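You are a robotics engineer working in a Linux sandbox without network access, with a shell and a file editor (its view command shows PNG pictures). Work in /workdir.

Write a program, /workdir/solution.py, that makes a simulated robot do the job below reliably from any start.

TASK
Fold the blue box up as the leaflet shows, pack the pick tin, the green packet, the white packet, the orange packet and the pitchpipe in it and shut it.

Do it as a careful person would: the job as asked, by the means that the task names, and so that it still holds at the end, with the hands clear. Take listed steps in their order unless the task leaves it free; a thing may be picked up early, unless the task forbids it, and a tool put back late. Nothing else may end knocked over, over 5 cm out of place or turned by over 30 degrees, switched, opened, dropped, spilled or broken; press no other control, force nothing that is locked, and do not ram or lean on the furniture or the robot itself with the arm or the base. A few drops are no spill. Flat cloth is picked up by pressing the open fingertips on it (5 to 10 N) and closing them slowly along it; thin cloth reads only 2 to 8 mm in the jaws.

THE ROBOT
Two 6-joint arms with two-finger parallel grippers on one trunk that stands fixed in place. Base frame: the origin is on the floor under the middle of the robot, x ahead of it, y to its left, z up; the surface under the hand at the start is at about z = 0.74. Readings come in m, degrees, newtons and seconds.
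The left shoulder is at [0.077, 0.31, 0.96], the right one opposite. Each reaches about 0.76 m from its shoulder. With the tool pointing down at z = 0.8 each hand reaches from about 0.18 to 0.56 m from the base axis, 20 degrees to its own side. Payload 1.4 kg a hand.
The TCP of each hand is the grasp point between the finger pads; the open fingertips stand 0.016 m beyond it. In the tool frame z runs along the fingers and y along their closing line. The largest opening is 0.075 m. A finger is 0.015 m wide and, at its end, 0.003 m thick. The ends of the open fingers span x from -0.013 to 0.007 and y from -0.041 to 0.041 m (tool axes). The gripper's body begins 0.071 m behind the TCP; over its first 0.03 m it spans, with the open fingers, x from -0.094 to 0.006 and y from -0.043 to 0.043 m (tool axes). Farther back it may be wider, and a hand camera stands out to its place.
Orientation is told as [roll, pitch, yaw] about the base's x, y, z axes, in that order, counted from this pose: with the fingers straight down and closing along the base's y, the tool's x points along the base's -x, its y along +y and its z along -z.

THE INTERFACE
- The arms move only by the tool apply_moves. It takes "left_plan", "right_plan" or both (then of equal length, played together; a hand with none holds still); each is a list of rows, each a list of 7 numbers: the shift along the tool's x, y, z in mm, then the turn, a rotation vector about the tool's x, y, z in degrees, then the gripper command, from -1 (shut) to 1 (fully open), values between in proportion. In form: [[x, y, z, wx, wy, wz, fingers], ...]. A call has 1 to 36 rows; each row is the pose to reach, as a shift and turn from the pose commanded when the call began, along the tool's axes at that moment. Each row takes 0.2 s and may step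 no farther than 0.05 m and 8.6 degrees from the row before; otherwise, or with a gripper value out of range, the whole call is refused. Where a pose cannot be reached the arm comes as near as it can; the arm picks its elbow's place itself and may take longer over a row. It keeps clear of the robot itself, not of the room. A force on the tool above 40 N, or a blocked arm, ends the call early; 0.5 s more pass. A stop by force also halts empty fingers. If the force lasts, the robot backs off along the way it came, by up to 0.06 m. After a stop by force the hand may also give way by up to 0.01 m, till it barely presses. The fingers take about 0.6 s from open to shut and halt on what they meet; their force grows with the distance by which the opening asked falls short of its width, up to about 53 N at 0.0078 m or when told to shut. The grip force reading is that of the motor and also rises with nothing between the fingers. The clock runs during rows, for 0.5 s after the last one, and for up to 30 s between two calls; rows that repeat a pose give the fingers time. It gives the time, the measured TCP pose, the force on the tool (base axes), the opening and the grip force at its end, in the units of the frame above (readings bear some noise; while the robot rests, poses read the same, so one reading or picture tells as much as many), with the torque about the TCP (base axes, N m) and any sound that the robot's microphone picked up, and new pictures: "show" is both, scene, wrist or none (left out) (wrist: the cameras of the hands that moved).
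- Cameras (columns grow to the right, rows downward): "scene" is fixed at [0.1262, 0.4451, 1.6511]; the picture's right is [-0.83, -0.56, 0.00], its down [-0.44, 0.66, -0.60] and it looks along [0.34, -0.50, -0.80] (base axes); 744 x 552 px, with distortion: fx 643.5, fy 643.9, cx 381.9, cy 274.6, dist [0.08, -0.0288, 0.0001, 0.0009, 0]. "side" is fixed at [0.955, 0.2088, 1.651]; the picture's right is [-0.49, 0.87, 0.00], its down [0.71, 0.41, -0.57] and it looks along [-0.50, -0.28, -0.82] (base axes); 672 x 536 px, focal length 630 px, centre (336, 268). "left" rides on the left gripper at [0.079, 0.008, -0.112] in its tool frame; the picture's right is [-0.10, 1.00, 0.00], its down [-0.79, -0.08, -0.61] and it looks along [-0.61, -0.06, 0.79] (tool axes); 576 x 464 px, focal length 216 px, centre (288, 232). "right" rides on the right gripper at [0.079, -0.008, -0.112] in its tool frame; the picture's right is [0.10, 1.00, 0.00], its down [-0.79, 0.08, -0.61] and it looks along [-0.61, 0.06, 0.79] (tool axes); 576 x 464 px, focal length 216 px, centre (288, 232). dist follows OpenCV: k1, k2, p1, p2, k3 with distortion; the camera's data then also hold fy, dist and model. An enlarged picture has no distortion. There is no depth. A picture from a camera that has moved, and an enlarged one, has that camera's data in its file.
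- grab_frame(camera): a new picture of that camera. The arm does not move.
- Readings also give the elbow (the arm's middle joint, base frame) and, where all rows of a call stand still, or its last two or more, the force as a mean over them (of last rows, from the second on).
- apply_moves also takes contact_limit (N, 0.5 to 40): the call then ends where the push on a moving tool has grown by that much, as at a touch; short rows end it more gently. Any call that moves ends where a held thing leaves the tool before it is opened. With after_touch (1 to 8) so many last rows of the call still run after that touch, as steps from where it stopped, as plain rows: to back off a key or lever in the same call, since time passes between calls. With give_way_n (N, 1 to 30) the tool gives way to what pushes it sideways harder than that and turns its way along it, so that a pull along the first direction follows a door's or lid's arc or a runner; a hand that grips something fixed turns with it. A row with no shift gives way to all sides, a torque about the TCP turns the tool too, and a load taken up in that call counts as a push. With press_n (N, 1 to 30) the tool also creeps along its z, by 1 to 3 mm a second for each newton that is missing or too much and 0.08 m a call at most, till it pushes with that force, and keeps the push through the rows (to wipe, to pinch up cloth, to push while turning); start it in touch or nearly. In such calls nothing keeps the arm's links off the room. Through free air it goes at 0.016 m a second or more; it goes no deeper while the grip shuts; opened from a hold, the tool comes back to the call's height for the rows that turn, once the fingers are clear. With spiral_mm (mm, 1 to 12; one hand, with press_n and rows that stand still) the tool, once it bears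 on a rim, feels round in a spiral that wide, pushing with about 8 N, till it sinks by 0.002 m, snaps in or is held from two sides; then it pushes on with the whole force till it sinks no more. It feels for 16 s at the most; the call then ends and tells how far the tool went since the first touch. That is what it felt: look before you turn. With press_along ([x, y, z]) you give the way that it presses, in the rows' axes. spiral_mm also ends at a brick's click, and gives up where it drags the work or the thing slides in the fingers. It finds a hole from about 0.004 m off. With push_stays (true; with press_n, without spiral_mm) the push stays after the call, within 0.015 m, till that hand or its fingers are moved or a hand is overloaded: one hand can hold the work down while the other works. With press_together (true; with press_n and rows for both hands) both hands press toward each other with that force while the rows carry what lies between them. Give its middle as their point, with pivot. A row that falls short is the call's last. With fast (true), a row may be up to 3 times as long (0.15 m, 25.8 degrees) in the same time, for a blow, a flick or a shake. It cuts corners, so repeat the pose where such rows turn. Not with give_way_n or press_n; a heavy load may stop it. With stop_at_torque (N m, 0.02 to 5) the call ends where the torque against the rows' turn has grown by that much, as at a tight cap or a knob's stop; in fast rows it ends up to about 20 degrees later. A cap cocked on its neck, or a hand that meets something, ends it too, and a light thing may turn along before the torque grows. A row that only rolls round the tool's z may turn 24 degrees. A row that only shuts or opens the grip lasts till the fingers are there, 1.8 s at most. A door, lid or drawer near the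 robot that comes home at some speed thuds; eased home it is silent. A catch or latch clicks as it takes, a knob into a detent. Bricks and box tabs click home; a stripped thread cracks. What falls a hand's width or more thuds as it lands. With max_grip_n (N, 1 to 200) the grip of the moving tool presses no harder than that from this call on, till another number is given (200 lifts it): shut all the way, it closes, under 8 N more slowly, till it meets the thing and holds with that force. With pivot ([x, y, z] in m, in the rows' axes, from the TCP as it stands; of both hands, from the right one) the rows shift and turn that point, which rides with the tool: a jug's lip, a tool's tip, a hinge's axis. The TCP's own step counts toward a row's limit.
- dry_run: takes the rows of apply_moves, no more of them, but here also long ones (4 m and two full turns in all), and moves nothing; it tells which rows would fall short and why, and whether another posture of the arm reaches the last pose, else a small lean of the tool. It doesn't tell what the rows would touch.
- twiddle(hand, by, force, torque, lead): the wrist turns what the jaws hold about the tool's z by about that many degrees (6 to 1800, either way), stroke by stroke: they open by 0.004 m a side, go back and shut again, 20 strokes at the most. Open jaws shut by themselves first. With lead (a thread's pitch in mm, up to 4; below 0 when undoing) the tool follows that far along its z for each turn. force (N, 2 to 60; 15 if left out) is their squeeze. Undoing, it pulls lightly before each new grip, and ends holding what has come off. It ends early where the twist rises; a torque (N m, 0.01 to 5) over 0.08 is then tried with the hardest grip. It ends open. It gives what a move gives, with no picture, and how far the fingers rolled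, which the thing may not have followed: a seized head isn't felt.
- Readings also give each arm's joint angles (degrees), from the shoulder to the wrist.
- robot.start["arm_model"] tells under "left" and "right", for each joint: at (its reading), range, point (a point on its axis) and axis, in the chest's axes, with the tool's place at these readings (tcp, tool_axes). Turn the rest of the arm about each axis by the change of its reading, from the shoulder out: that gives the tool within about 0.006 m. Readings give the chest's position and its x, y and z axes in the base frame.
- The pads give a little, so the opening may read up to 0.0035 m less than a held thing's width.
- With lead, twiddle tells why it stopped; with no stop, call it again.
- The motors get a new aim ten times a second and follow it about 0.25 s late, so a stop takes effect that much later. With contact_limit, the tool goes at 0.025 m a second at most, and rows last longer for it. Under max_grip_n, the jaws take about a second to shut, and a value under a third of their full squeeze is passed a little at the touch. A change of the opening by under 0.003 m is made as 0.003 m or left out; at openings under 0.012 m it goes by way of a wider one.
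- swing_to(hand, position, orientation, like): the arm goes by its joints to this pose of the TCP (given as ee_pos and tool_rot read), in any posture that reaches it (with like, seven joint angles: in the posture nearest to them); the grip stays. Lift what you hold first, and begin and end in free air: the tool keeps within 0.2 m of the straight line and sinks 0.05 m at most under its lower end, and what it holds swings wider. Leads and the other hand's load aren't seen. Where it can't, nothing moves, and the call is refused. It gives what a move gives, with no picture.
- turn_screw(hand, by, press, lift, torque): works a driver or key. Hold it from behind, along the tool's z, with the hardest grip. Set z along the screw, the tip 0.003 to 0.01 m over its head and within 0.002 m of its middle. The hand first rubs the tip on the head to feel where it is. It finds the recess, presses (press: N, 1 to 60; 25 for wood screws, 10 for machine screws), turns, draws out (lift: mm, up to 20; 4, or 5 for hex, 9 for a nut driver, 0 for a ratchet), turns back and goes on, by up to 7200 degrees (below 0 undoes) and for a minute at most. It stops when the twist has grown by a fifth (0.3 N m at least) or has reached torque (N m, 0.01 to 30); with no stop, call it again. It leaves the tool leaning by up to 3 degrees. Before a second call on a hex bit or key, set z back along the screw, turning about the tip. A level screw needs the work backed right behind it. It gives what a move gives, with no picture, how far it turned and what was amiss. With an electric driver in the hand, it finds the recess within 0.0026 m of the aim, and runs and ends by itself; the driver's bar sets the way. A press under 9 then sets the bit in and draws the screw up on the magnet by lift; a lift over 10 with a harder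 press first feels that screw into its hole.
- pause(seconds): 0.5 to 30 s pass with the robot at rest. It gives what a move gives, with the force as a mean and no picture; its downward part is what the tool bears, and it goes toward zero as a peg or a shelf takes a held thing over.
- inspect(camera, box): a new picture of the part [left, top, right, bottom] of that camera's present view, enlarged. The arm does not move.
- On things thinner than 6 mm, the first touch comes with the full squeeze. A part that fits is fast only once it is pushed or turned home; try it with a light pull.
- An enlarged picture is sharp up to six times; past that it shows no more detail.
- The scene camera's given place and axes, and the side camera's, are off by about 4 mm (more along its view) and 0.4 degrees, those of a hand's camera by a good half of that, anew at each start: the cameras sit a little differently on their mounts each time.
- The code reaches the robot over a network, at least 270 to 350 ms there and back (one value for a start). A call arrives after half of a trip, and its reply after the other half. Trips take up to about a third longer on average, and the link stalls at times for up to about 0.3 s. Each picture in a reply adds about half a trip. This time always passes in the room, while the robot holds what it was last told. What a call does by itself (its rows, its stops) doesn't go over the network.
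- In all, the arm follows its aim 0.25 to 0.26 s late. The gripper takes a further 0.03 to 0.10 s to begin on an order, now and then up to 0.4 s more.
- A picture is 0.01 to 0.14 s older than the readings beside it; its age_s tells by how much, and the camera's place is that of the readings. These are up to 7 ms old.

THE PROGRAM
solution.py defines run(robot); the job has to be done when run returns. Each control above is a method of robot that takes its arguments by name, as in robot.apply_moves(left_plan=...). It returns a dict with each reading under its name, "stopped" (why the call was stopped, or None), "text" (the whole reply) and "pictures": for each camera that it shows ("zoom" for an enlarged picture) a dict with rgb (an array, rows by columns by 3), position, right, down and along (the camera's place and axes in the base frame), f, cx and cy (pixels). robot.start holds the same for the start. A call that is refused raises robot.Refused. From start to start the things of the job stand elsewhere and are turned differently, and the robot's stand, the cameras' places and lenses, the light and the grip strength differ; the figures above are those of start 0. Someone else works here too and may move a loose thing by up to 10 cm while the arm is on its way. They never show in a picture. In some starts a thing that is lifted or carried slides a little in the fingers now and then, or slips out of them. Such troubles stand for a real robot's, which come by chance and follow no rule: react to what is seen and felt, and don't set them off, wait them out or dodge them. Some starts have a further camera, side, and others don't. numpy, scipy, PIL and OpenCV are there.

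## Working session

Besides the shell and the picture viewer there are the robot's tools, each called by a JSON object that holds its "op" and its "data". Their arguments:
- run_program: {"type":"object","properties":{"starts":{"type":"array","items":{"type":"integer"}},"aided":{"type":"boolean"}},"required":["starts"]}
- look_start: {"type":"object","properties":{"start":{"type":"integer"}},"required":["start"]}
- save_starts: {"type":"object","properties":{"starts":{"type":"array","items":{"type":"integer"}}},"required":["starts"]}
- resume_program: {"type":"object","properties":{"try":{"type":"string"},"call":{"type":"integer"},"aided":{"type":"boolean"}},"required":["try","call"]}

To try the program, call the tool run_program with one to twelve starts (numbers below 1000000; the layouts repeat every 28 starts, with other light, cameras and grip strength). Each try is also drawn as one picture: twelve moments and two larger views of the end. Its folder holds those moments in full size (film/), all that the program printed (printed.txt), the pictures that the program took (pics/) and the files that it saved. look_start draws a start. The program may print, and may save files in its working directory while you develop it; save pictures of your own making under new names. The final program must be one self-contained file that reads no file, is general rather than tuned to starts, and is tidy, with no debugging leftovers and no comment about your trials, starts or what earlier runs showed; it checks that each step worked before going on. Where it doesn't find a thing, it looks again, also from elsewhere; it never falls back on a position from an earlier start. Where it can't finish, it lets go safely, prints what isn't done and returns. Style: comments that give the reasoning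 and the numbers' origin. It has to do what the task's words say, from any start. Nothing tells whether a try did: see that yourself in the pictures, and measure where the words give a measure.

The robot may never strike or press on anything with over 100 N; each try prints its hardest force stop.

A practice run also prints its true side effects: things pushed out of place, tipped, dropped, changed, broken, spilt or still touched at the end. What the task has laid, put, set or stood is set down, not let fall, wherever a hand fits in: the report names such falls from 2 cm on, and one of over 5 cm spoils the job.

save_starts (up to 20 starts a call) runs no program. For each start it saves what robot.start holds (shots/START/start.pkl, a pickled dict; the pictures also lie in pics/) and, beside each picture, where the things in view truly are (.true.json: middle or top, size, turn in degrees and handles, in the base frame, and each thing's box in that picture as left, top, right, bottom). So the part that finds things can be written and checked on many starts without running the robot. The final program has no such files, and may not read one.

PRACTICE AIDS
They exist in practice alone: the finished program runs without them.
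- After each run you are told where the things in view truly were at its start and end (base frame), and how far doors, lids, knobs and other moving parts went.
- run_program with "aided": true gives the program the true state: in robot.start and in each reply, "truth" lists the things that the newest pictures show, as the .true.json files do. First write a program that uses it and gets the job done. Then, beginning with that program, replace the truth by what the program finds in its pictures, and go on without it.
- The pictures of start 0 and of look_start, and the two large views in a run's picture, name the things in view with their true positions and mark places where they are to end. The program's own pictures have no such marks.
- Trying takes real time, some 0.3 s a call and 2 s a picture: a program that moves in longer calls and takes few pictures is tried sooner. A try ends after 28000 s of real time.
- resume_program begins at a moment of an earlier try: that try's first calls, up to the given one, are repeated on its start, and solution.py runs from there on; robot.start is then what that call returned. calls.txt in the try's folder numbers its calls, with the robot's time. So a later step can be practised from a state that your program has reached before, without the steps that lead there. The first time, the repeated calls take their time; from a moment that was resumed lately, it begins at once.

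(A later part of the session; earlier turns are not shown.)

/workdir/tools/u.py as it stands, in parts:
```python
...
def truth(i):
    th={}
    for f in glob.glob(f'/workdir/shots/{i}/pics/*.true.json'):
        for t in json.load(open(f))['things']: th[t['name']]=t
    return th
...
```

View /workdir/v/a.jpg

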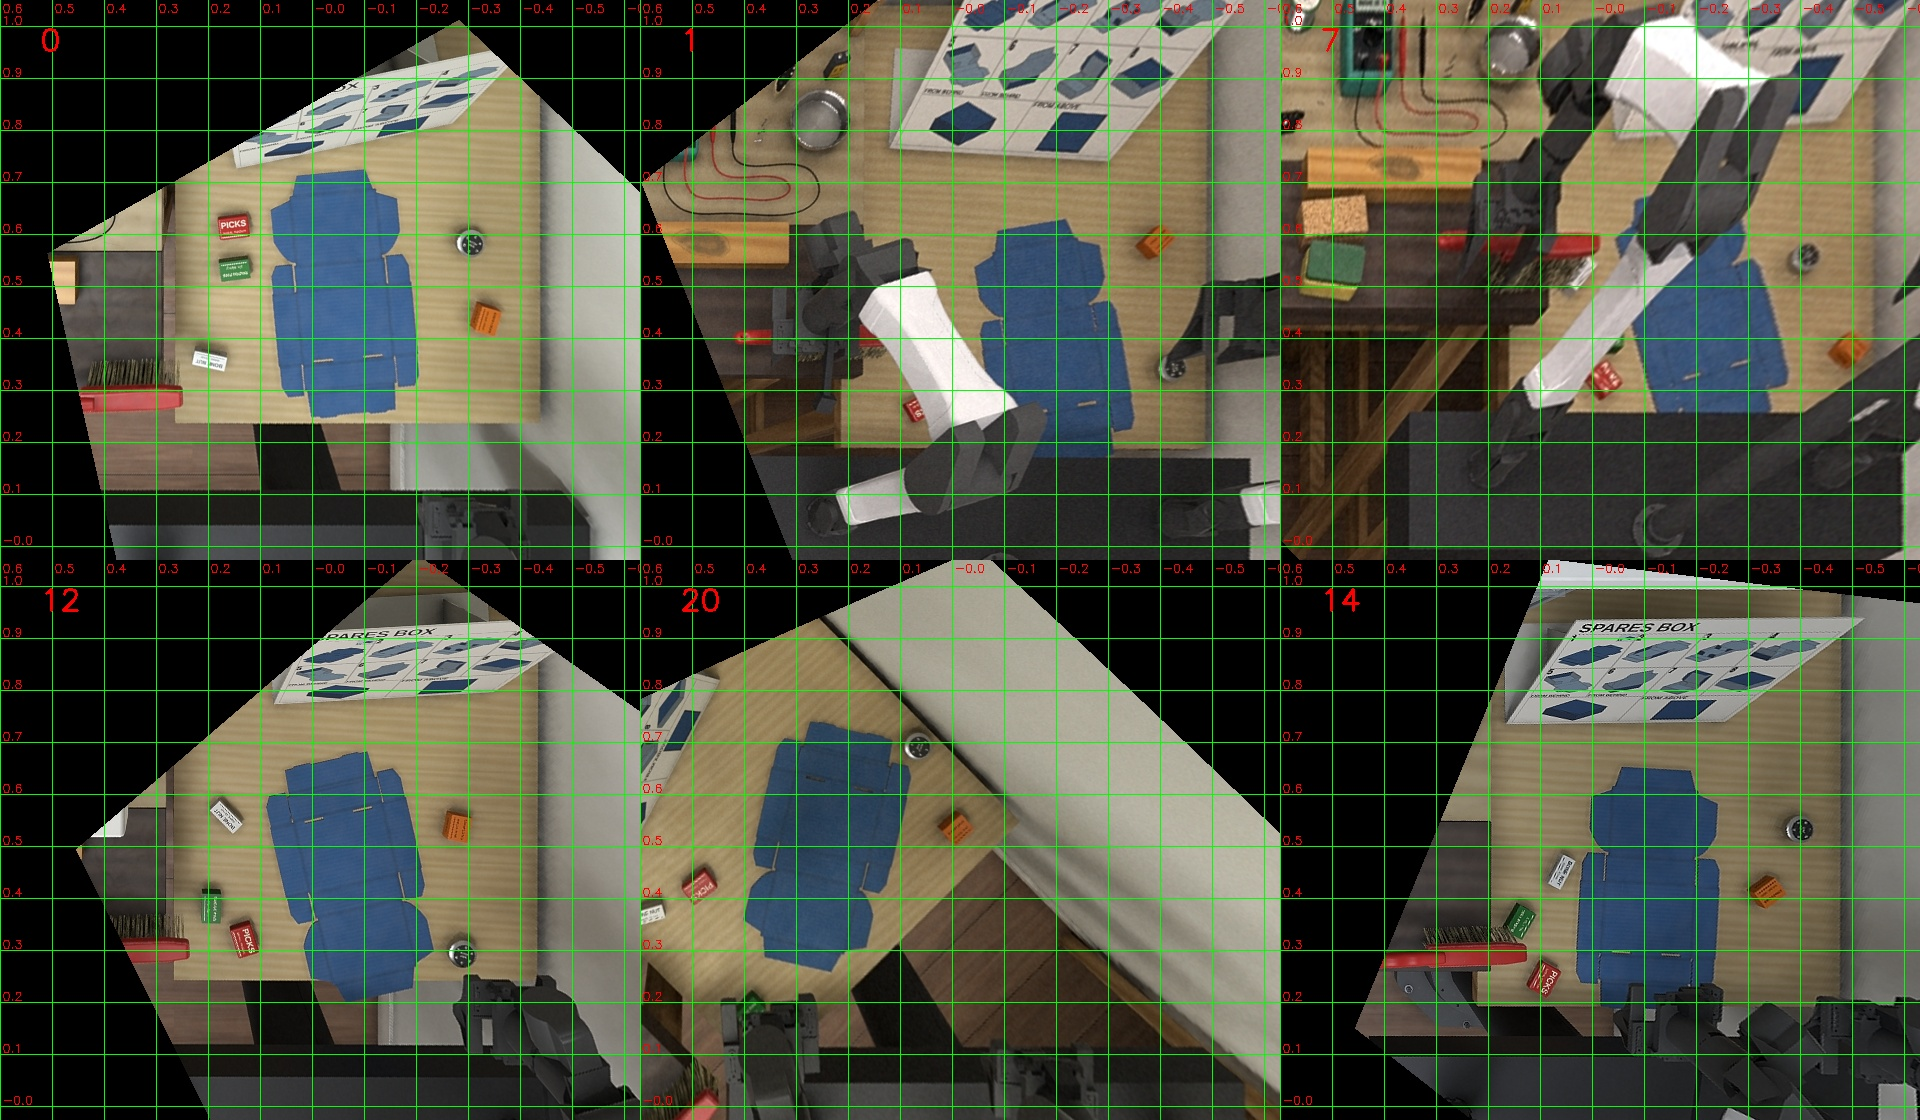

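```bash
cd /workdir; ls; ls src exp tools; cat b.sh last.sh; cat src/10_geom.py
```

```text
__pycache__
b.sh
exp
last.sh
pics
runs
shots
solution.py
src
start0
tools
v
exp:
e1.py
e2.py
e3.py
rig0.py
t_cal.py
t_cal2.py
t_cal3.py

src:
10_geom.py
20_box.py
30_vision.py

tools:
u.py
#!/bin/bash
cd /workdir; cat "$@" > solution.py; python3 -m py_compile solution.py
#!/bin/bash
cd /workdir; d=$(ls -d runs/*|tail -1); echo $d; date +%T; cat $d/printed.txt | cut -c1-${1:-220} | tail -${2:-80}
python3 - $d <<'P'
import sys; sys.path.insert(0,'/workdir/tools')
from u import *
f=sorted(glob.glob(sys.argv[1]+'/pics/*zoom.png'))[-12:]
if f: sheet(f,'/workdir/v/a.jpg',min(len(f),4),400)
P
import itertools
import math

import cv2
import numpy as np
from scipy.optimize import least_squares
from scipy.spatial.transform import Rotation

MM = 1e-3
HANDS = ('left', 'right')
TOOL_DOWN = np.diag([-1.0, 1.0, -1.0])  # the tool's axes at roll = pitch = yaw = 0


# --------------------------------------------------------------------------- geometry

def rot(axis, degrees):
    """Rotation matrix about a unit axis (Rodrigues)."""
    x, y, z = axis
    k = np.array([[0, -z, y], [z, 0, -x], [-y, x, 0]], float)
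    a = math.radians(degrees)
    return np.eye(3) + math.sin(a) * k + (1 - math.cos(a)) * (k @ k)


def rot_z(degrees):
    return rot((0, 0, 1), degrees)


def rot_vec(degrees):
    return cv2.Rodrigues(np.radians(np.asarray(degrees, float)))[0]


def vec_rot(matrix):
    return Rotation.from_matrix(matrix).as_rotvec(degrees=True)


def pose(position=(0, 0, 0), axes=np.eye(3)):
    t = np.eye(4)
    t[:3, :3], t[:3, 3] = axes, position
    return t


def inverse(t):
    return pose(-t[:3, :3].T @ t[:3, 3], t[:3, :3].T)


def apply(t, points):
    return np.asarray(points, float) @ t[:3, :3].T + t[:3, 3]


def turn_about(point, axis, degrees):
    r = rot(axis, degrees)
    return pose(point - r @ point, r)


def unit(v):
    v = np.asarray(v, float)
    return v / np.linalg.norm(v, axis=-1, keepdims=True)


def wrap(degrees, period=360):
    return (degrees + period / 2) % period - period / 2


def blend(a, b, s):
    """The pose a share s of the way from a to b."""
    turn = vec_rot(a[:3, :3].T @ b[:3, :3])
    return pose(a[:3, 3] + s * (b[:3, 3] - a[:3, 3]), a[:3, :3] @ rot_vec(s * turn))


def gap(a, b):
    """Distance (m) and turn (degrees) between two poses."""
    return np.linalg.norm(a[:3, 3] - b[:3, 3]), np.linalg.norm(vec_rot(a[:3, :3].T @ b[:3, :3]))


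def read_pose(reply, hand):
    axes = Rotation.from_euler('xyz', reply[hand + '_tool_rot'], degrees=True).as_matrix()
    return pose(reply[hand + '_ee_pos'], axes @ TOOL_DOWN)


class Chain:
    """One arm's kinematics, from robot.start['arm_model'] (its third joint is a dummy)."""
    USED = [0, 1, 3, 4, 5, 6]

    def __init__(self, start, hand):
        model = start['arm_model'][hand]
        chest = pose(start['chest position'], np.array(start['chest axes']).T)
        self.at = np.array(model['at'])[self.USED]
        self.low, self.high = np.array(model['range'])[self.USED].T
        self.points = apply(chest, np.array(model['point'])[self.USED])
        self.axes = unit(np.array(model['axis'])[self.USED] @ chest[:3, :3].T)
        axes = Rotation.from_matrix(np.array(model['tool_axes']).T).as_matrix()
        self.tool = chest @ pose(model['tcp'], axes)

    def forward(self, q):
        """The tool's pose, and a point and the direction of each joint's axis."""
        t, points, axes = np.eye(4), [], []
        for point, axis, angle in zip(self.points, self.axes, q - self.at):
            points.append(apply(t, point))
            axes.append(t[:3, :3] @ axis)
            t = t @ turn_about(point, axis, angle)
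        return t @ self.tool, np.array(points), np.array(axes)

    def solve(self, goal, q, margin=2.0):
        """Joint angles for a pose by damped least squares, and whether they reach it."""
        q = np.array(q, float)
        for _ in range(40):
            t, points, axes = self.forward(q)
            turn = np.radians(vec_rot(goal[:3, :3] @ t[:3, :3].T))
            error = np.r_[goal[:3, 3] - t[:3, 3], 0.2 * turn]
            if np.linalg.norm(error) < 1e-4:
                return q, True
            jac = np.vstack([np.cross(axes, t[:3, 3] - points).T, 0.2 * axes.T])
            step = np.degrees(np.linalg.solve(jac.T @ jac + 1e-5 * np.eye(6), jac.T @ error))
            step *= min(1.0, 25 / np.abs(step).max())
            q = np.clip(q + step, self.low + margin, self.high - margin)
        return q, False
```

```bash
cd /workdir; cat src/20_box.py src/30_vision.py; cat exp/rig0.py; cat tools/u.py
```

```text
# --------------------------------------------------------------------------- the box

# The blank in its own frame, in mm, measured in rectified close-ups: the origin is on the table
# under the floor's middle, x points to the lid, y to the left. The creases lie in the middle of
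# the card's thickness. A panel is (parent, point on its crease, the crease's direction, outline);
# a positive angle lifts it off the table.
CARD = 3.0


def make_panels():
    def both_halves(half):
        return half + [(x, -y) for x, y in reversed(half)]

    panels = {
        'floor': (None, None, None, both_halves([(-71.5, 86.5), (71.5, 86.5)])),
        'front': ('floor', (-71.5, 0), (0, 1), both_halves([(-118.6, 87.5), (-71.5, 87.5)])),
        'top': ('front', (-118.6, 0), (0, 1), both_halves([(-125.3, 83.4), (-118.6, 83.4)])),
        'inner': ('top', (-125.3, 0), (0, 1), both_halves(
            [(-170.7, 29), (-173.7, 31), (-173.7, 63), (-170.7, 65), (-170.7, 80.4), (-125.3, 83.2)])),
        'back': ('floor', (71.5, 0), (0, -1), both_halves([(71.5, 86.5), (119, 86.5)])),
        'lid': ('back', (119, 0), (0, -1), both_halves([(119, 81.8), (251.5, 81.8)])),
        'flap': ('lid', (251.5, 0), (0, -1), both_halves([(251.5, 76.5), (289.9, 65)])),
    }
    for side, s in (('left', 1), ('right', -1)):
        def mirrored(points):
            return [(x, s * y) for x, y in points][::s]

        panels[side + ' side'] = ('floor', (0, s * 86.5), (s, 0), mirrored(
            [(-69, 86.5), (-69, 133.2), (69, 133.2), (69, 86.5)]))
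        panels[side + ' front ear'] = (side + ' side', (-68, 0), (0, 1), mirrored(
            [(-128.4, 89.4), (-128.4, 121), (-108.3, 131.4), (-68, 131.4), (-68, 89.4)]))
        panels[side + ' back ear'] = (side + ' side', (68, 0), (0, -1), mirrored(
            [(68, 89.4), (68, 131.4), (103, 131.4), (122.4, 121), (122.4, 89.4)]))
        panels[side + ' wing'] = ('lid', (0, s * 81.8), (s, 0), mirrored(
            [(125, 81.8), (126.8, 90.3), (131.6, 97.4), (140.2, 104.8), (151.6, 112.4),
             (167.5, 120.3), (229.4, 120.3), (244.3, 81.8)]))
    return {name: (parent, point and np.array([*point, CARD / 2]) * MM,
                   axis and np.array([*axis, 0.0]), np.array(outline, float) * MM)
            for name, (parent, point, axis, outline) in panels.items()}


PANELS = make_panels()
SLOTS = [np.array([(-67, s * 29), (-62.8, s * 29), (-62.8, s * 66), (-67, s * 66)])[::s] * MM
         for s in (1, -1)]


def panel_poses(angles):
    """For each panel, the motion from its place in the flat blank to its folded place."""
    poses = {}
    for name, (parent, point, axis, _) in PANELS.items():
        poses[name] = np.eye(4) if parent is None else \
            poses[parent] @ turn_about(point, axis, angles.get(name, 0.0))
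    return poses


def inside(outline, xy):
    """Which points lie within an outline (crossing count)."""
    a, b = outline, np.roll(outline, -1, 0)
    x, y = xy[..., 0, None], xy[..., 1, None]
    crossing = a[:, 0] + (y - a[:, 1]) * (b[:, 0] - a[:, 0]) / (b[:, 1] - a[:, 1] + 1e-12)
    return (((a[:, 1] > y) != (b[:, 1] > y)) & (x < crossing)).sum(-1) % 2 == 1


def rim_samples(spacing=0.004):
    """Points along each panel's rim: (points, outward directions, is it a cut and not a crease)."""
    rims = {}
    for name, (*_, outline) in PANELS.items():
        points, outward = [], []
        for loop in [outline] + (SLOTS if name == 'floor' else []):
            for a, b in zip(loop, np.roll(loop, -1, 0)):
                n = int(np.linalg.norm(b - a) / spacing)
                points += [a + (b - a) * (i + 0.5) / n for i in range(n)]
                outward += [unit([a[1] - b[1], b[0] - a[0]])] * n
        points, outward = np.array(points), np.array(outward)
        beyond = points + 0.0012 * outward
        crease = np.any([inside(other[3], beyond) for key, other in PANELS.items()
                         if key != name and key != 'floor'], 0)
        if name != 'floor':
            crease |= inside(PANELS['floor'][3], beyond)
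        zeros = np.zeros((len(points), 1))
        rims[name] = np.hstack([points, zeros + CARD / 2 * MM]), np.hstack([outward, zeros]), ~crease
    return rims


RIMS = rim_samples()


# --------------------------------------------------------------------------- pictures

class View:
    """A picture with its camera. `pose` has the picture's right, down and along as its axes."""

    def __init__(self, picture, name=''):
        self.name, self.rgb = name, np.asarray(picture['rgb'])
        axes = np.array([picture['right'], picture['down'], picture['along']]).T
        self.pose = pose(picture['position'], Rotation.from_matrix(axes).as_matrix())
        self.focal = np.array([picture['f'], picture.get('fy', picture['f'])])
        # The given centre counts from the picture's corner, array indices from a pixel's middle.
        self.centre = np.array([picture['cx'], picture['cy']]) - 0.5
        self.dist = np.array(picture.get('dist', np.zeros(5)), float)
        smooth = cv2.GaussianBlur(self.rgb.astype(np.float32), (0, 0), 0.7)
        self.smooth = smooth
        self.blue = smooth[..., 2] - smooth[..., 0]
        self.tint = self.blue / (smooth.sum(2) + 20)
        grey = (np.abs(self.tint) < 0.07).astype(np.uint8)
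        grey = cv2.morphologyEx(grey, cv2.MORPH_OPEN, np.ones((5, 5), np.uint8))
        self.hidden = cv2.dilate(grey, np.ones((5, 5), np.uint8)).astype(np.float32)

    def pixels(self, local):
        """Pixels of points given in the camera's own frame."""
        xy = local[..., :2] / np.maximum(local[..., 2:], 1e-3)
        if self.dist.any():
            k1, k2, p1, p2, k3 = self.dist
            x, y = xy[..., 0], xy[..., 1]
            r = np.minimum(x * x + y * y, 1.5)
            s = 1 + r * (k1 + r * (k2 + r * k3))
            xy = np.stack([x * s + 2 * p1 * x * y + p2 * (r + 2 * x * x),
                           y * s + p1 * (r + 2 * y * y) + 2 * p2 * x * y], -1)
        return xy * self.focal + self.centre

    def project(self, points):
        return self.pixels(apply(inverse(self.pose), points))

    def rays(self, pixels):
        """Directions, in the camera's own frame, of the rays through these pixels."""
        pixels = np.asarray(pixels, float)
        xy = (pixels - self.centre) / self.focal
        ones = np.ones(xy.shape[:-1] + (1,))
        for _ in range(5 if self.dist.any() else 0):
            xy = xy + (pixels - self.pixels(np.concatenate([xy, ones], -1))) / self.focal
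        return np.concatenate([xy, ones], -1)

    def on_level(self, pixels, z):
        """Where the rays through these pixels meet the level z."""
        d = self.rays(pixels) @ self.pose[:3, :3].T
        return self.pose[:3, 3] + d * ((z - self.pose[2, 3]) / d[..., 2:])

    def within(self, pixels, margin=2):
        size = np.array(self.rgb.shape[1::-1])
        return np.all((pixels > margin) & (pixels < size - 1 - margin), -1)


def sample(image, pixels):
    """Interpolated values at an array of pixels (rows x columns x 2)."""
    pixels = np.asarray(pixels, np.float32)
    return cv2.remap(image, pixels[..., 0], pixels[..., 1], cv2.INTER_LINEAR,
                     borderMode=cv2.BORDER_REPLICATE)


def first_hit(to_camera, rays):
    """Index and depth of the panel whose face each ray meets first (-1: none)."""
    depth, index = np.full(len(rays), np.inf), np.full(len(rays), -1)
    for i, (name, t) in enumerate(to_camera.items()):
        back = inverse(t)
        eye, d = back[:3, 3], rays @ t[:3, :3]
        face = CARD * MM if eye[2] > 0 else 0.0
        along = (face - eye[2]) / (d[:, 2] + 1e-12)
        xy = eye[:2] + along[:, None] * d[:, :2]
        hit = (along > 0) & (along < depth) & inside(PANELS[name][3], xy)
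        if name == 'floor':
            hit &= ~(inside(SLOTS[0], xy) | inside(SLOTS[1], xy))
        depth[hit], index[hit] = along[hit], i
    return index, depth


def visible_rims(view, to_camera):
    """The rim points at which the picture should turn from blue to something else."""
    names, points, pixels, normals, cut_width = [], [], [], [], []
    for i, (name, t) in enumerate(to_camera.items()):
        rim, outward, cut = RIMS[name]
        eye = inverse(t)[:3, 3]
        up = np.array([0, 0, math.copysign(CARD / 2 * MM, eye[2])])
        local = apply(t, rim + up)
        at = view.pixels(local)
        along = view.pixels(apply(t, rim + up + 0.001 * np.cross(outward, [0, 0, 1]))) - at
        normal = unit(along[:, ::-1] * [1, -1] + 1e-9)
        out = ((view.pixels(apply(t, rim + up + 0.001 * outward)) - at) * normal).sum(1)
        normal *= np.sign(out)[:, None]
        width = ((view.pixels(apply(t, rim - up)) - at) * normal).sum(1)
        keep = view.within(at, 4) & (local[:, 2] > 0.03) & (np.abs(out) > 0.12)
        names.append(np.full(keep.sum(), i))
        points.append((rim + up)[keep])
        pixels.append(at[keep])
        normals.append(normal[keep])
        cut_width.append(np.where(cut, width, 0)[keep])
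    names, points, pixels, normals, cut_width = map(np.concatenate, (names, points, pixels, normals, cut_width))
    own = first_hit(to_camera, view.rays(pixels - 1.2 * normals))[0] == names
    free = first_hit(to_camera, view.rays(pixels + 2.0 * normals))[0] < 0
    free &= first_hit(to_camera, view.rays(pixels + 4.0 * normals))[0] < 0
    keep = own & (free | (cut_width > 2.0))
    return names[keep], points[keep], pixels[keep], normals[keep]


def find_rims(view, pixels, normals, reach):
    """How far along each normal the blue ends (px), and whether that was found."""
    steps = np.arange(-reach - 2, reach + 2.01, 0.5)
    line = pixels[:, None] + steps[None, :, None] * normals[:, None]
    blue, tint, hidden = (sample(image, line) for image in (view.blue, view.tint, view.hidden))
    fall = blue[:, 2:-4 - 0] - blue[:, 6:]
    fall = blue[:, 2:-6] - blue[:, 6:-2]
    before = blue[:, :-8]
    good = (tint[:, :-8] > 0.12) & (fall > 0.35 * before) & (hidden[:, 4:-4] + hidden[:, 8:] < 0.1)
    good[:, 1:-1] &= (fall[:, 1:-1] >= fall[:, :-2]) & (fall[:, 1:-1] >= fall[:, 2:])
    good[:, [0, -1]] = False
    offsets = steps[4:-4]
    best = np.argmin(np.where(good, np.abs(offsets), 1e9), 1).clip(1, len(offsets) - 2)
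    rows = np.arange(len(pixels))
    a, b, c = (fall[rows, best + k] for k in (-1, 0, 1))
    fine = np.clip(0.25 * (a - c) / (a - 2 * b + c - 1e-6), -0.25, 0.25)
    return offsets[best] + fine, good[rows, best]

class Rig:
    def __init__(self, robot):
        self.robot = robot; self.last = robot.start
        self.cmd = {h: read_pose(robot.start, h) for h in HANDS}
        self.grip = {h: 1.0 if robot.start[h+'_grip_width']>0.07 else robot.start[h+'_grip_width']/0.0375-1 for h in HANDS}
        self.n=0
    def swing(self, hand, T):
        e = Rotation.from_matrix(T[:3,:3] @ TOOL_DOWN).as_euler('xyz', degrees=True)
        self.last = self.robot.swing_to(hand=hand, position=T[:3,3].tolist(), orientation=e.tolist()); self.n+=1
        self.cmd[hand] = T.copy()
    def move(self, step=0.03, turn=8.0, grip=None, hold=0, **kw):
        ways = {h: kw.pop(h) for h in HANDS if h in kw}
        ways = {h: ([w] if isinstance(w,np.ndarray) else w) for h,w in ways.items()}
        if grip: self.grip.update(grip)
        for h in (grip or {}): ways.setdefault(h,[self.cmd[h]]*max([len(w) for w in ways.values()]+[1]))
        rows = {h: [] for h in ways}; at = dict(self.cmd)
        for k in range(len(next(iter(ways.values())))):
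            n = max(max(math.ceil(gap(at[h],w[k])[0]/step-1e-6), math.ceil(gap(at[h],w[k])[1]/turn-1e-6),1) for h,w in ways.items())
            for h,w in ways.items():
                rows[h] += [blend(at[h],w[k],(i+1)/n) for i in range(n)]; at[h]=w[k]
        for h in rows: rows[h]+= [rows[h][-1]]*hold
        N=len(next(iter(rows.values()))); show=kw.pop('show','none')
        for k in range(0,N,36):
            plan={}
            for h in rows:
                inv=inverse(self.cmd[h])
                plan[h+'_plan']=[[*((inv@T)[:3,3]*1000).tolist(),*vec_rot((inv@T)[:3,:3]).tolist(),self.grip[h]] for T in rows[h][k:k+36]]
            r=self.last=self.robot.apply_moves(**plan,show=show if k+36>=N else 'none',**kw); self.n+=1
            for h in rows: self.cmd[h]=rows[h][k:k+36][-1]
            if r['stopped'] or 'short' in r['text']:
                print('STOP',r['text'].split('\n')[-1])
                for h in rows: self.cmd[h]=read_pose(r,h)
                break
        return r
def tool(p,roll=0,pitch=0,yaw=0):
    return pose(p,Rotation.from_euler('xyz',[roll,pitch,yaw],degrees=True).as_matrix()@TOOL_DOWN)
def state(r,h):
    return f"{r['clock']} {h} {r[h+'_ee_pos']} {r[h+'_tool_rot']} F{r[h+'_ft_force']} q{r[h+'_joint angles']} w{r[h+'_grip_width']}"
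def zoom(robot,cam,X,w,p=None):
    p=p or robot.start['pictures'][cam]; d=np.array(X)-p['position']; u=p['cx']+p['f']*(d@p['right'])/(d@p['along']); v=p['cy']+p['f']*(d@p['down'])/(d@p['along'])
    w=w*p['f']/(d@p['along']); H,W=p['rgb'].shape[:2]
    return robot.inspect(camera=cam,box=[max(0,int(u-w)),max(0,int(v-w*.75)),min(W,int(u+w)),min(H,int(v+w*.75))])

OFF0={'left':np.array([0.96,-0.59,1.37,-2.32,1.68,0.79]),'right':np.array([0.73,-0.56,1.09,-2.01,1.43,-0.5])}
TIP=pose([0,0,0.016])
class X(Rig):
    """tip poses in the box frame (mm), with start 0's joint offsets"""
    def __init__(s,robot):
        import pickle
        super().__init__(robot)
        st=pickle.load(open('/workdir/shots/0/start.pkl','rb')); s.st=st
        s.ch={h:Chain(st,h) for h in HANDS}; s.setbox()
    def setbox(s):
        bx=[t for t in s.last['truth'] if t['name']=='blue box'][0]
        s.B=pose([*bx['centre'][:2],0.74],rot_z(bx['yaw']+90))
    def q(s,h): return s.ch[h].solve(read_pose(s.last,h),np.array(s.last[h+'_joint angles'])[Chain.USED],0)[0]
    def P(s,h,p,roll=0,pitch=0,yaw=0):
        # tilt by roll and pitch about the box's axes after the yaw
        R=rot((0,1,0),pitch)@rot((1,0,0),roll)@rot_z(yaw)@TOOL_DOWN
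        T=s.B@pose(np.array(p)*MM,R)@inverse(TIP)
        q,ok=s.ch[h].solve(T,s.q(h)+OFF0[h],0)
        if not ok: print('UNREACHABLE',h,p,roll,pitch,yaw,q.round())
        return s.ch[h].forward(q-OFF0[h])[0]
    def tip(s,h): return (inverse(s.B)@s.ch[h].forward(s.q(h)+OFF0[h])[0]@TIP)[:3,3]*1000
    def rep(s,tag=''):
        r=s.last; tr=r.get('truth',[])
        bx=[t for t in tr if t['name']=='blue box'][0]
        print(s.n,tag,*[f"{h[0]}{s.tip(h).round(1)} F{np.round(r[h+'_ft_force']).astype(int)}" for h in HANDS],
          bx['centre'],bx['yaw'],bx['tilt'],' '.join(''.join(w[0] for w in t['name'].split()[2:])+':'+str(round(t['now'])) for t in tr if 'now' in t and abs(t['now'])>=1), r.get('sound',''))
    def z(s,cam,p,w):
        s.n+=1; return zoom(s.robot,cam,apply(s.B,np.array(p)*MM),w*MM,s.st['pictures'][cam])
    def w(s,h,box=(168,130,408,310)):
        s.n+=1; return s.robot.inspect(camera=h,box=list(box))
    def begin(g):
        g.swing('left',tool([0.26,0.40,1.0])); g.swing('left',tool([0.25,0.12,1.0],0,-10))
        g.swing('right',tool([0.33,-0.2,0.93]))
        g.move(grip={'left':-1,'right':-1},hold=2)
np.set_printoptions(suppress=True)
TIP=pose([0,0,0.0145])
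def ang(g,n):
    l=[t for t in g.last['truth'] if t['name']=='blue box '+n]
    return l[0]['now'] if l else None
X.ang=ang
KQ=np.array([260,350,200,48,15,11.])
def PF(s,h,p,roll=0,pitch=0,yaw=0,F=(0,0,0),at=(0,0,0)):
    """at: the point of the tip frame (mm) that goes to p; F: force on the work, box axes"""
    R=rot((0,1,0),pitch)@rot((1,0,0),roll)@rot_z(yaw)@TOOL_DOWN
    Tp=s.B@pose(np.array(p)*MM,R); T=Tp@pose(-np.array(at)*MM)@inverse(TIP)
    q,ok=s.ch[h].solve(T,s.q(h)+OFF0[h],0)
    if not ok: print('UNREACHABLE',h,p,roll,pitch,yaw,q.round())
    _,pts,ax=s.ch[h].forward(q)
    tau=np.cross(ax,Tp[:3,3]-pts)@(s.B[:3,:3]@np.array(F,float))
    return s.ch[h].forward(q-OFF0[h]+np.degrees(tau/KQ))[0]
X.P=PF
import json,glob,pickle,numpy as np,cv2
def loadpic(png):
    p=json.load(open(png[:-4]+'.json'))
    for k in('position','right','down','along'): p[k]=np.array(p[k])
    p['rgb']=cv2.imread(png)[:,:,::-1].copy()
    return p
def proj(p,X):
    d=np.asarray(X,float)-p['position']
    z=d@p['along']; x=d@p['right']/z; y=d@p['down']/z
    if p.get('dist') is not None:
        k1,k2,p1,p2,k3=p['dist']; r=x*x+y*y; s=1+r*(k1+r*(k2+r*k3))
        x,y=x*s+2*p1*x*y+p2*(r+2*x*x), y*s+p1*(r+2*y*y)+2*p2*x*y
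    return np.stack([p['f']*x+p['cx'],p.get('fy',p['f'])*y+p['cy']],-1)
def mosaic(pics,X):
    out=np.zeros(X.shape[:2]+(3,),np.uint8)
    for p in pics:
        uv=proj(p,X).astype(np.float32)-0.5
        h,w=p['rgb'].shape[:2]
        m=(uv[...,0]>1)&(uv[...,0]<w-2)&(uv[...,1]>1)&(uv[...,1]<h-2)
        im=cv2.remap(p['rgb'],uv[...,0],uv[...,1],cv2.INTER_CUBIC)
        out[m]=im[m]
    return out
def truth(i):
    th={}
    for f in glob.glob(f'/workdir/shots/{i}/pics/*.true.json'):
        for t in json.load(open(f))['things']: th[t['name']]=t
    return th
def sheet(files,out,cols=2,w=None):
    ims=[cv2.imread(f) if isinstance(f,str) else f for f in files]
    w=w or max(i.shape[1] for i in ims)
    ims=[cv2.resize(i,(w,int(i.shape[0]*w/i.shape[1])),interpolation=cv2.INTER_AREA) for i in ims]
    h=max(i.shape[0] for i in ims)
    ims=[np.pad(i,((0,h-i.shape[0]),(0,0),(0,0))) for i in ims]
    while len(ims)%cols: ims.append(ims[0]*0)
    cv2.imwrite(out,np.vstack([np.hstack(ims[k:k+cols]) for k in range(0,len(ims),cols)]))
```

View /workdir/start0/pics/000_scene.png

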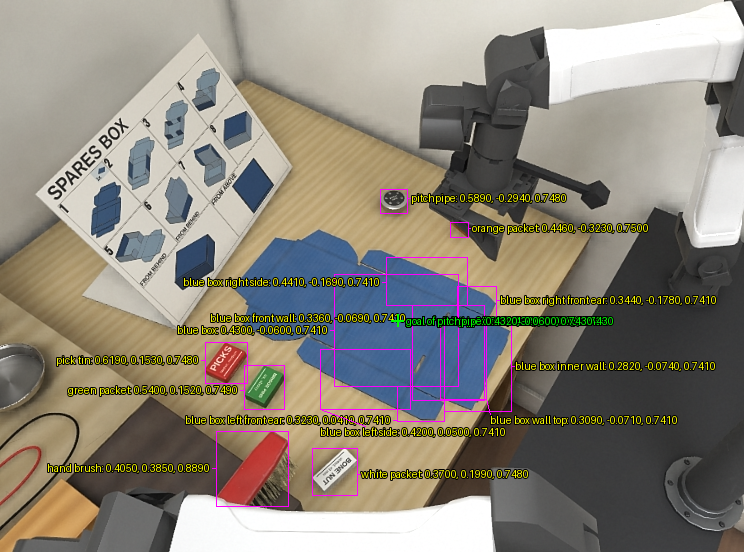

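View /workdir/start0/pics/000_side.png

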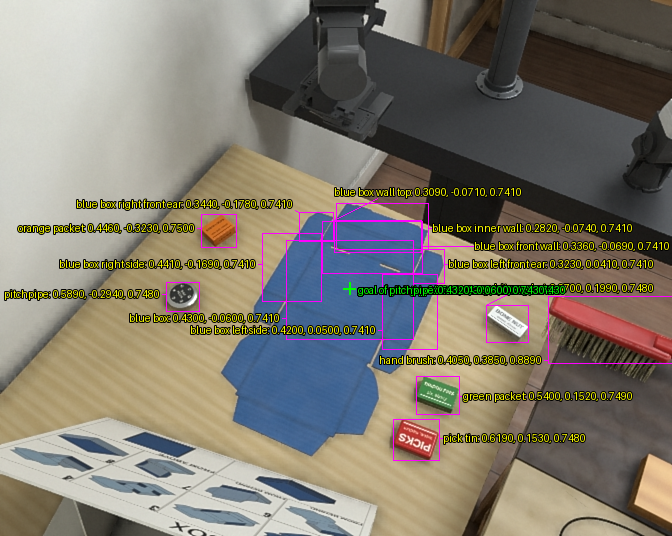

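```bash
cd /workdir; cat exp/e3.py; python3 - <<'P'
import sys; sys.path.insert(0,'tools')
from u import *
for k,t in truth(0).items(): print(k,{a:b for a,b in t.items() if a not in('name','box')})
P
ls runs v
```

```text
import time,pickle
def run(robot):
    t0=time.time()
    g=X(robot); P=g.P; g.n=6; log=[]
    g.cmd={'left':P('left',[0,145,12],-25),'right':P('right',[0,-30,12],25)}
    g.move(right=P('right',[0,-48,12],30),left=P('left',[0,145,22],-5))
    g.move(right=[P('right',[0,-48,2],30),P('right',[0,-48,2],30,F=(0,0,-22))],step=0.008); g.rep()
    for roll,yaw,at,push in ((-10,0,(0,0,0),12),(-8,-90,(5,0,0),12)):
        print(roll,yaw,push); g.setbox()
        def Q(b,z,f=0,fz=0): return P('left',[0,b,z],roll,0,yaw,F=(0,-f,fz),at=at)
        g.move(left=Q(140,12))
        g.move(left=[Q(136,0,0,-2),Q(132,0,2,-2),Q(132,0,push,-2)],right=[g.cmd['right']]*2+[P('right',[0,-48,2],30,F=(0,push*.6,-22))],step=0.008); g.rep('push')
        for z in (3,6,10,15,22,30):
            g.move(left=Q(132-(47-math.sqrt(47**2-z*z)),z,push,2)); g.rep(z)
            if g.tip('left')[1]<122-z*z/90: break
        g.w('left')
        if g.ang('left side')>5: break
        g.move(left=Q(140,20),right=P('right',[0,-48,2],30,F=(0,0,-22)))
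    print(time.time()-t0)
blue box {'centre': [0.43, -0.06, 0.741], 'size': [0.173, 0.143, 0.003], 'yaw': -85.0, 'tilt': 0, 'foot_top_z': [0.74, 0.743]}
pick tin {'centre': [0.619, 0.153, 0.748], 'size': [0.058, 0.042, 0.017], 'yaw': -83.0, 'tilt': 0, 'foot_top_z': [0.74, 0.757]}
blue box inside {'top': [0.432, -0.06, 0.743], 'size': [0.146, 0.106], 'yaw': -85.0}
green packet {'centre': [0.54, 0.152, 0.749], 'size': [0.056, 0.036, 0.018], 'yaw': 97.0, 'tilt': 0, 'foot_top_z': [0.74, 0.758]}
white packet {'centre': [0.37, 0.199, 0.748], 'size': [0.062, 0.026, 0.017], 'yaw': 78.0, 'tilt': 0, 'foot_top_z': [0.74, 0.757]}
orange packet {'centre': [0.446, -0.323, 0.75], 'size': [0.048, 0.038, 0.02], 'yaw': 163.0, 'tilt': 0, 'foot_top_z': [0.74, 0.76]}
pitchpipe {'centre': [0.589, -0.294, 0.748], 'size': [0.052, 0.052, 0.017], 'yaw': -115.0, 'tilt': 0, 'foot_top_z': [0.74, 0.757]}
hand brush {'centre': [0.405, 0.385, 0.889], 'size': [0.284, 0.036, 0.078], 'yaw': -88.0, 'tilt': 0, 'foot_top_z': [0.85, 0.928], 'handles': [[0.402, 0.469, 0.913]]}
blue box right front ear {'centre': [0.344, -0.178, 0.741], 'handles': [[0.321, -0.176, 0.741]], 'moves': 'turns', 'axis': [-0.09, 1.0, 0.0], 'pivot': [0.373, -0.176, 0.741], 'now': -0.0, 'shut_open': [90.0, 0.0]}
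blue box wall top {'centre': [0.309, -0.071, 0.741], 'moves': 'turns', 'axis': [-0.09, 1.0, 0.0], 'pivot': [0.312, -0.071, 0.741], 'now': -0.0, 'shut_open': [90.0, 0.0]}
blue box inner wall {'centre': [0.282, -0.074, 0.741], 'handles': [[0.267, -0.075, 0.741]], 'moves': 'turns', 'axis': [-0.09, 1.0, 0.0], 'pivot': [0.306, -0.071, 0.741], 'now': 0.0, 'shut_open': [90.0, 0.0]}
blue box front wall {'centre': [0.336, -0.069, 0.741], 'moves': 'turns', 'axis': [-0.09, 1.0, 0.0], 'pivot': [0.359, -0.066, 0.741], 'now': -0.0, 'shut_open': [90.0, 0.0]}
blue box right side {'centre': [0.441, -0.169, 0.741], 'moves': 'turns', 'axis': [-1.0, -0.09, 0.0], 'pivot': [0.438, -0.146, 0.741], 'now': 0.0, 'shut_open': [90.0, 0.0]}
sponge {'centre': [0.402, 0.675, 0.866], 'corners': [[0.438, 0.715, 0.853], [0.379, 0.724, 0.853], [0.366, 0.635, 0.867], [0.425, 0.626, 0.853]], 'top_z': 0.882}
blue box left front ear {'centre': [0.323, 0.041, 0.741], 'handles': [[0.301, 0.029, 0.741]], 'moves': 'turns', 'axis': [-0.09, 1.0, 0.0], 'pivot': [0.352, 0.044, 0.741], 'now': -0.0, 'shut_open': [90.0, 0.0]}
blue box left side {'centre': [0.42, 0.05, 0.741], 'moves': 'turns', 'axis': [1.0, 0.09, 0.0], 'pivot': [0.422, 0.026, 0.741], 'now': 0.0, 'shut_open': [90.0, 0.0]}
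runs:
003_start0
004_start22
005_start0
006_start0
006_start5
007_start0
008_start0
009_start0
010_start0
011_start0
012_start0
013_start0
014_start0

v:
a.jpg
blank.jpg
blank_raw.png
leaf_raw.png
scenes0.jpg
scenes1.jpg
```

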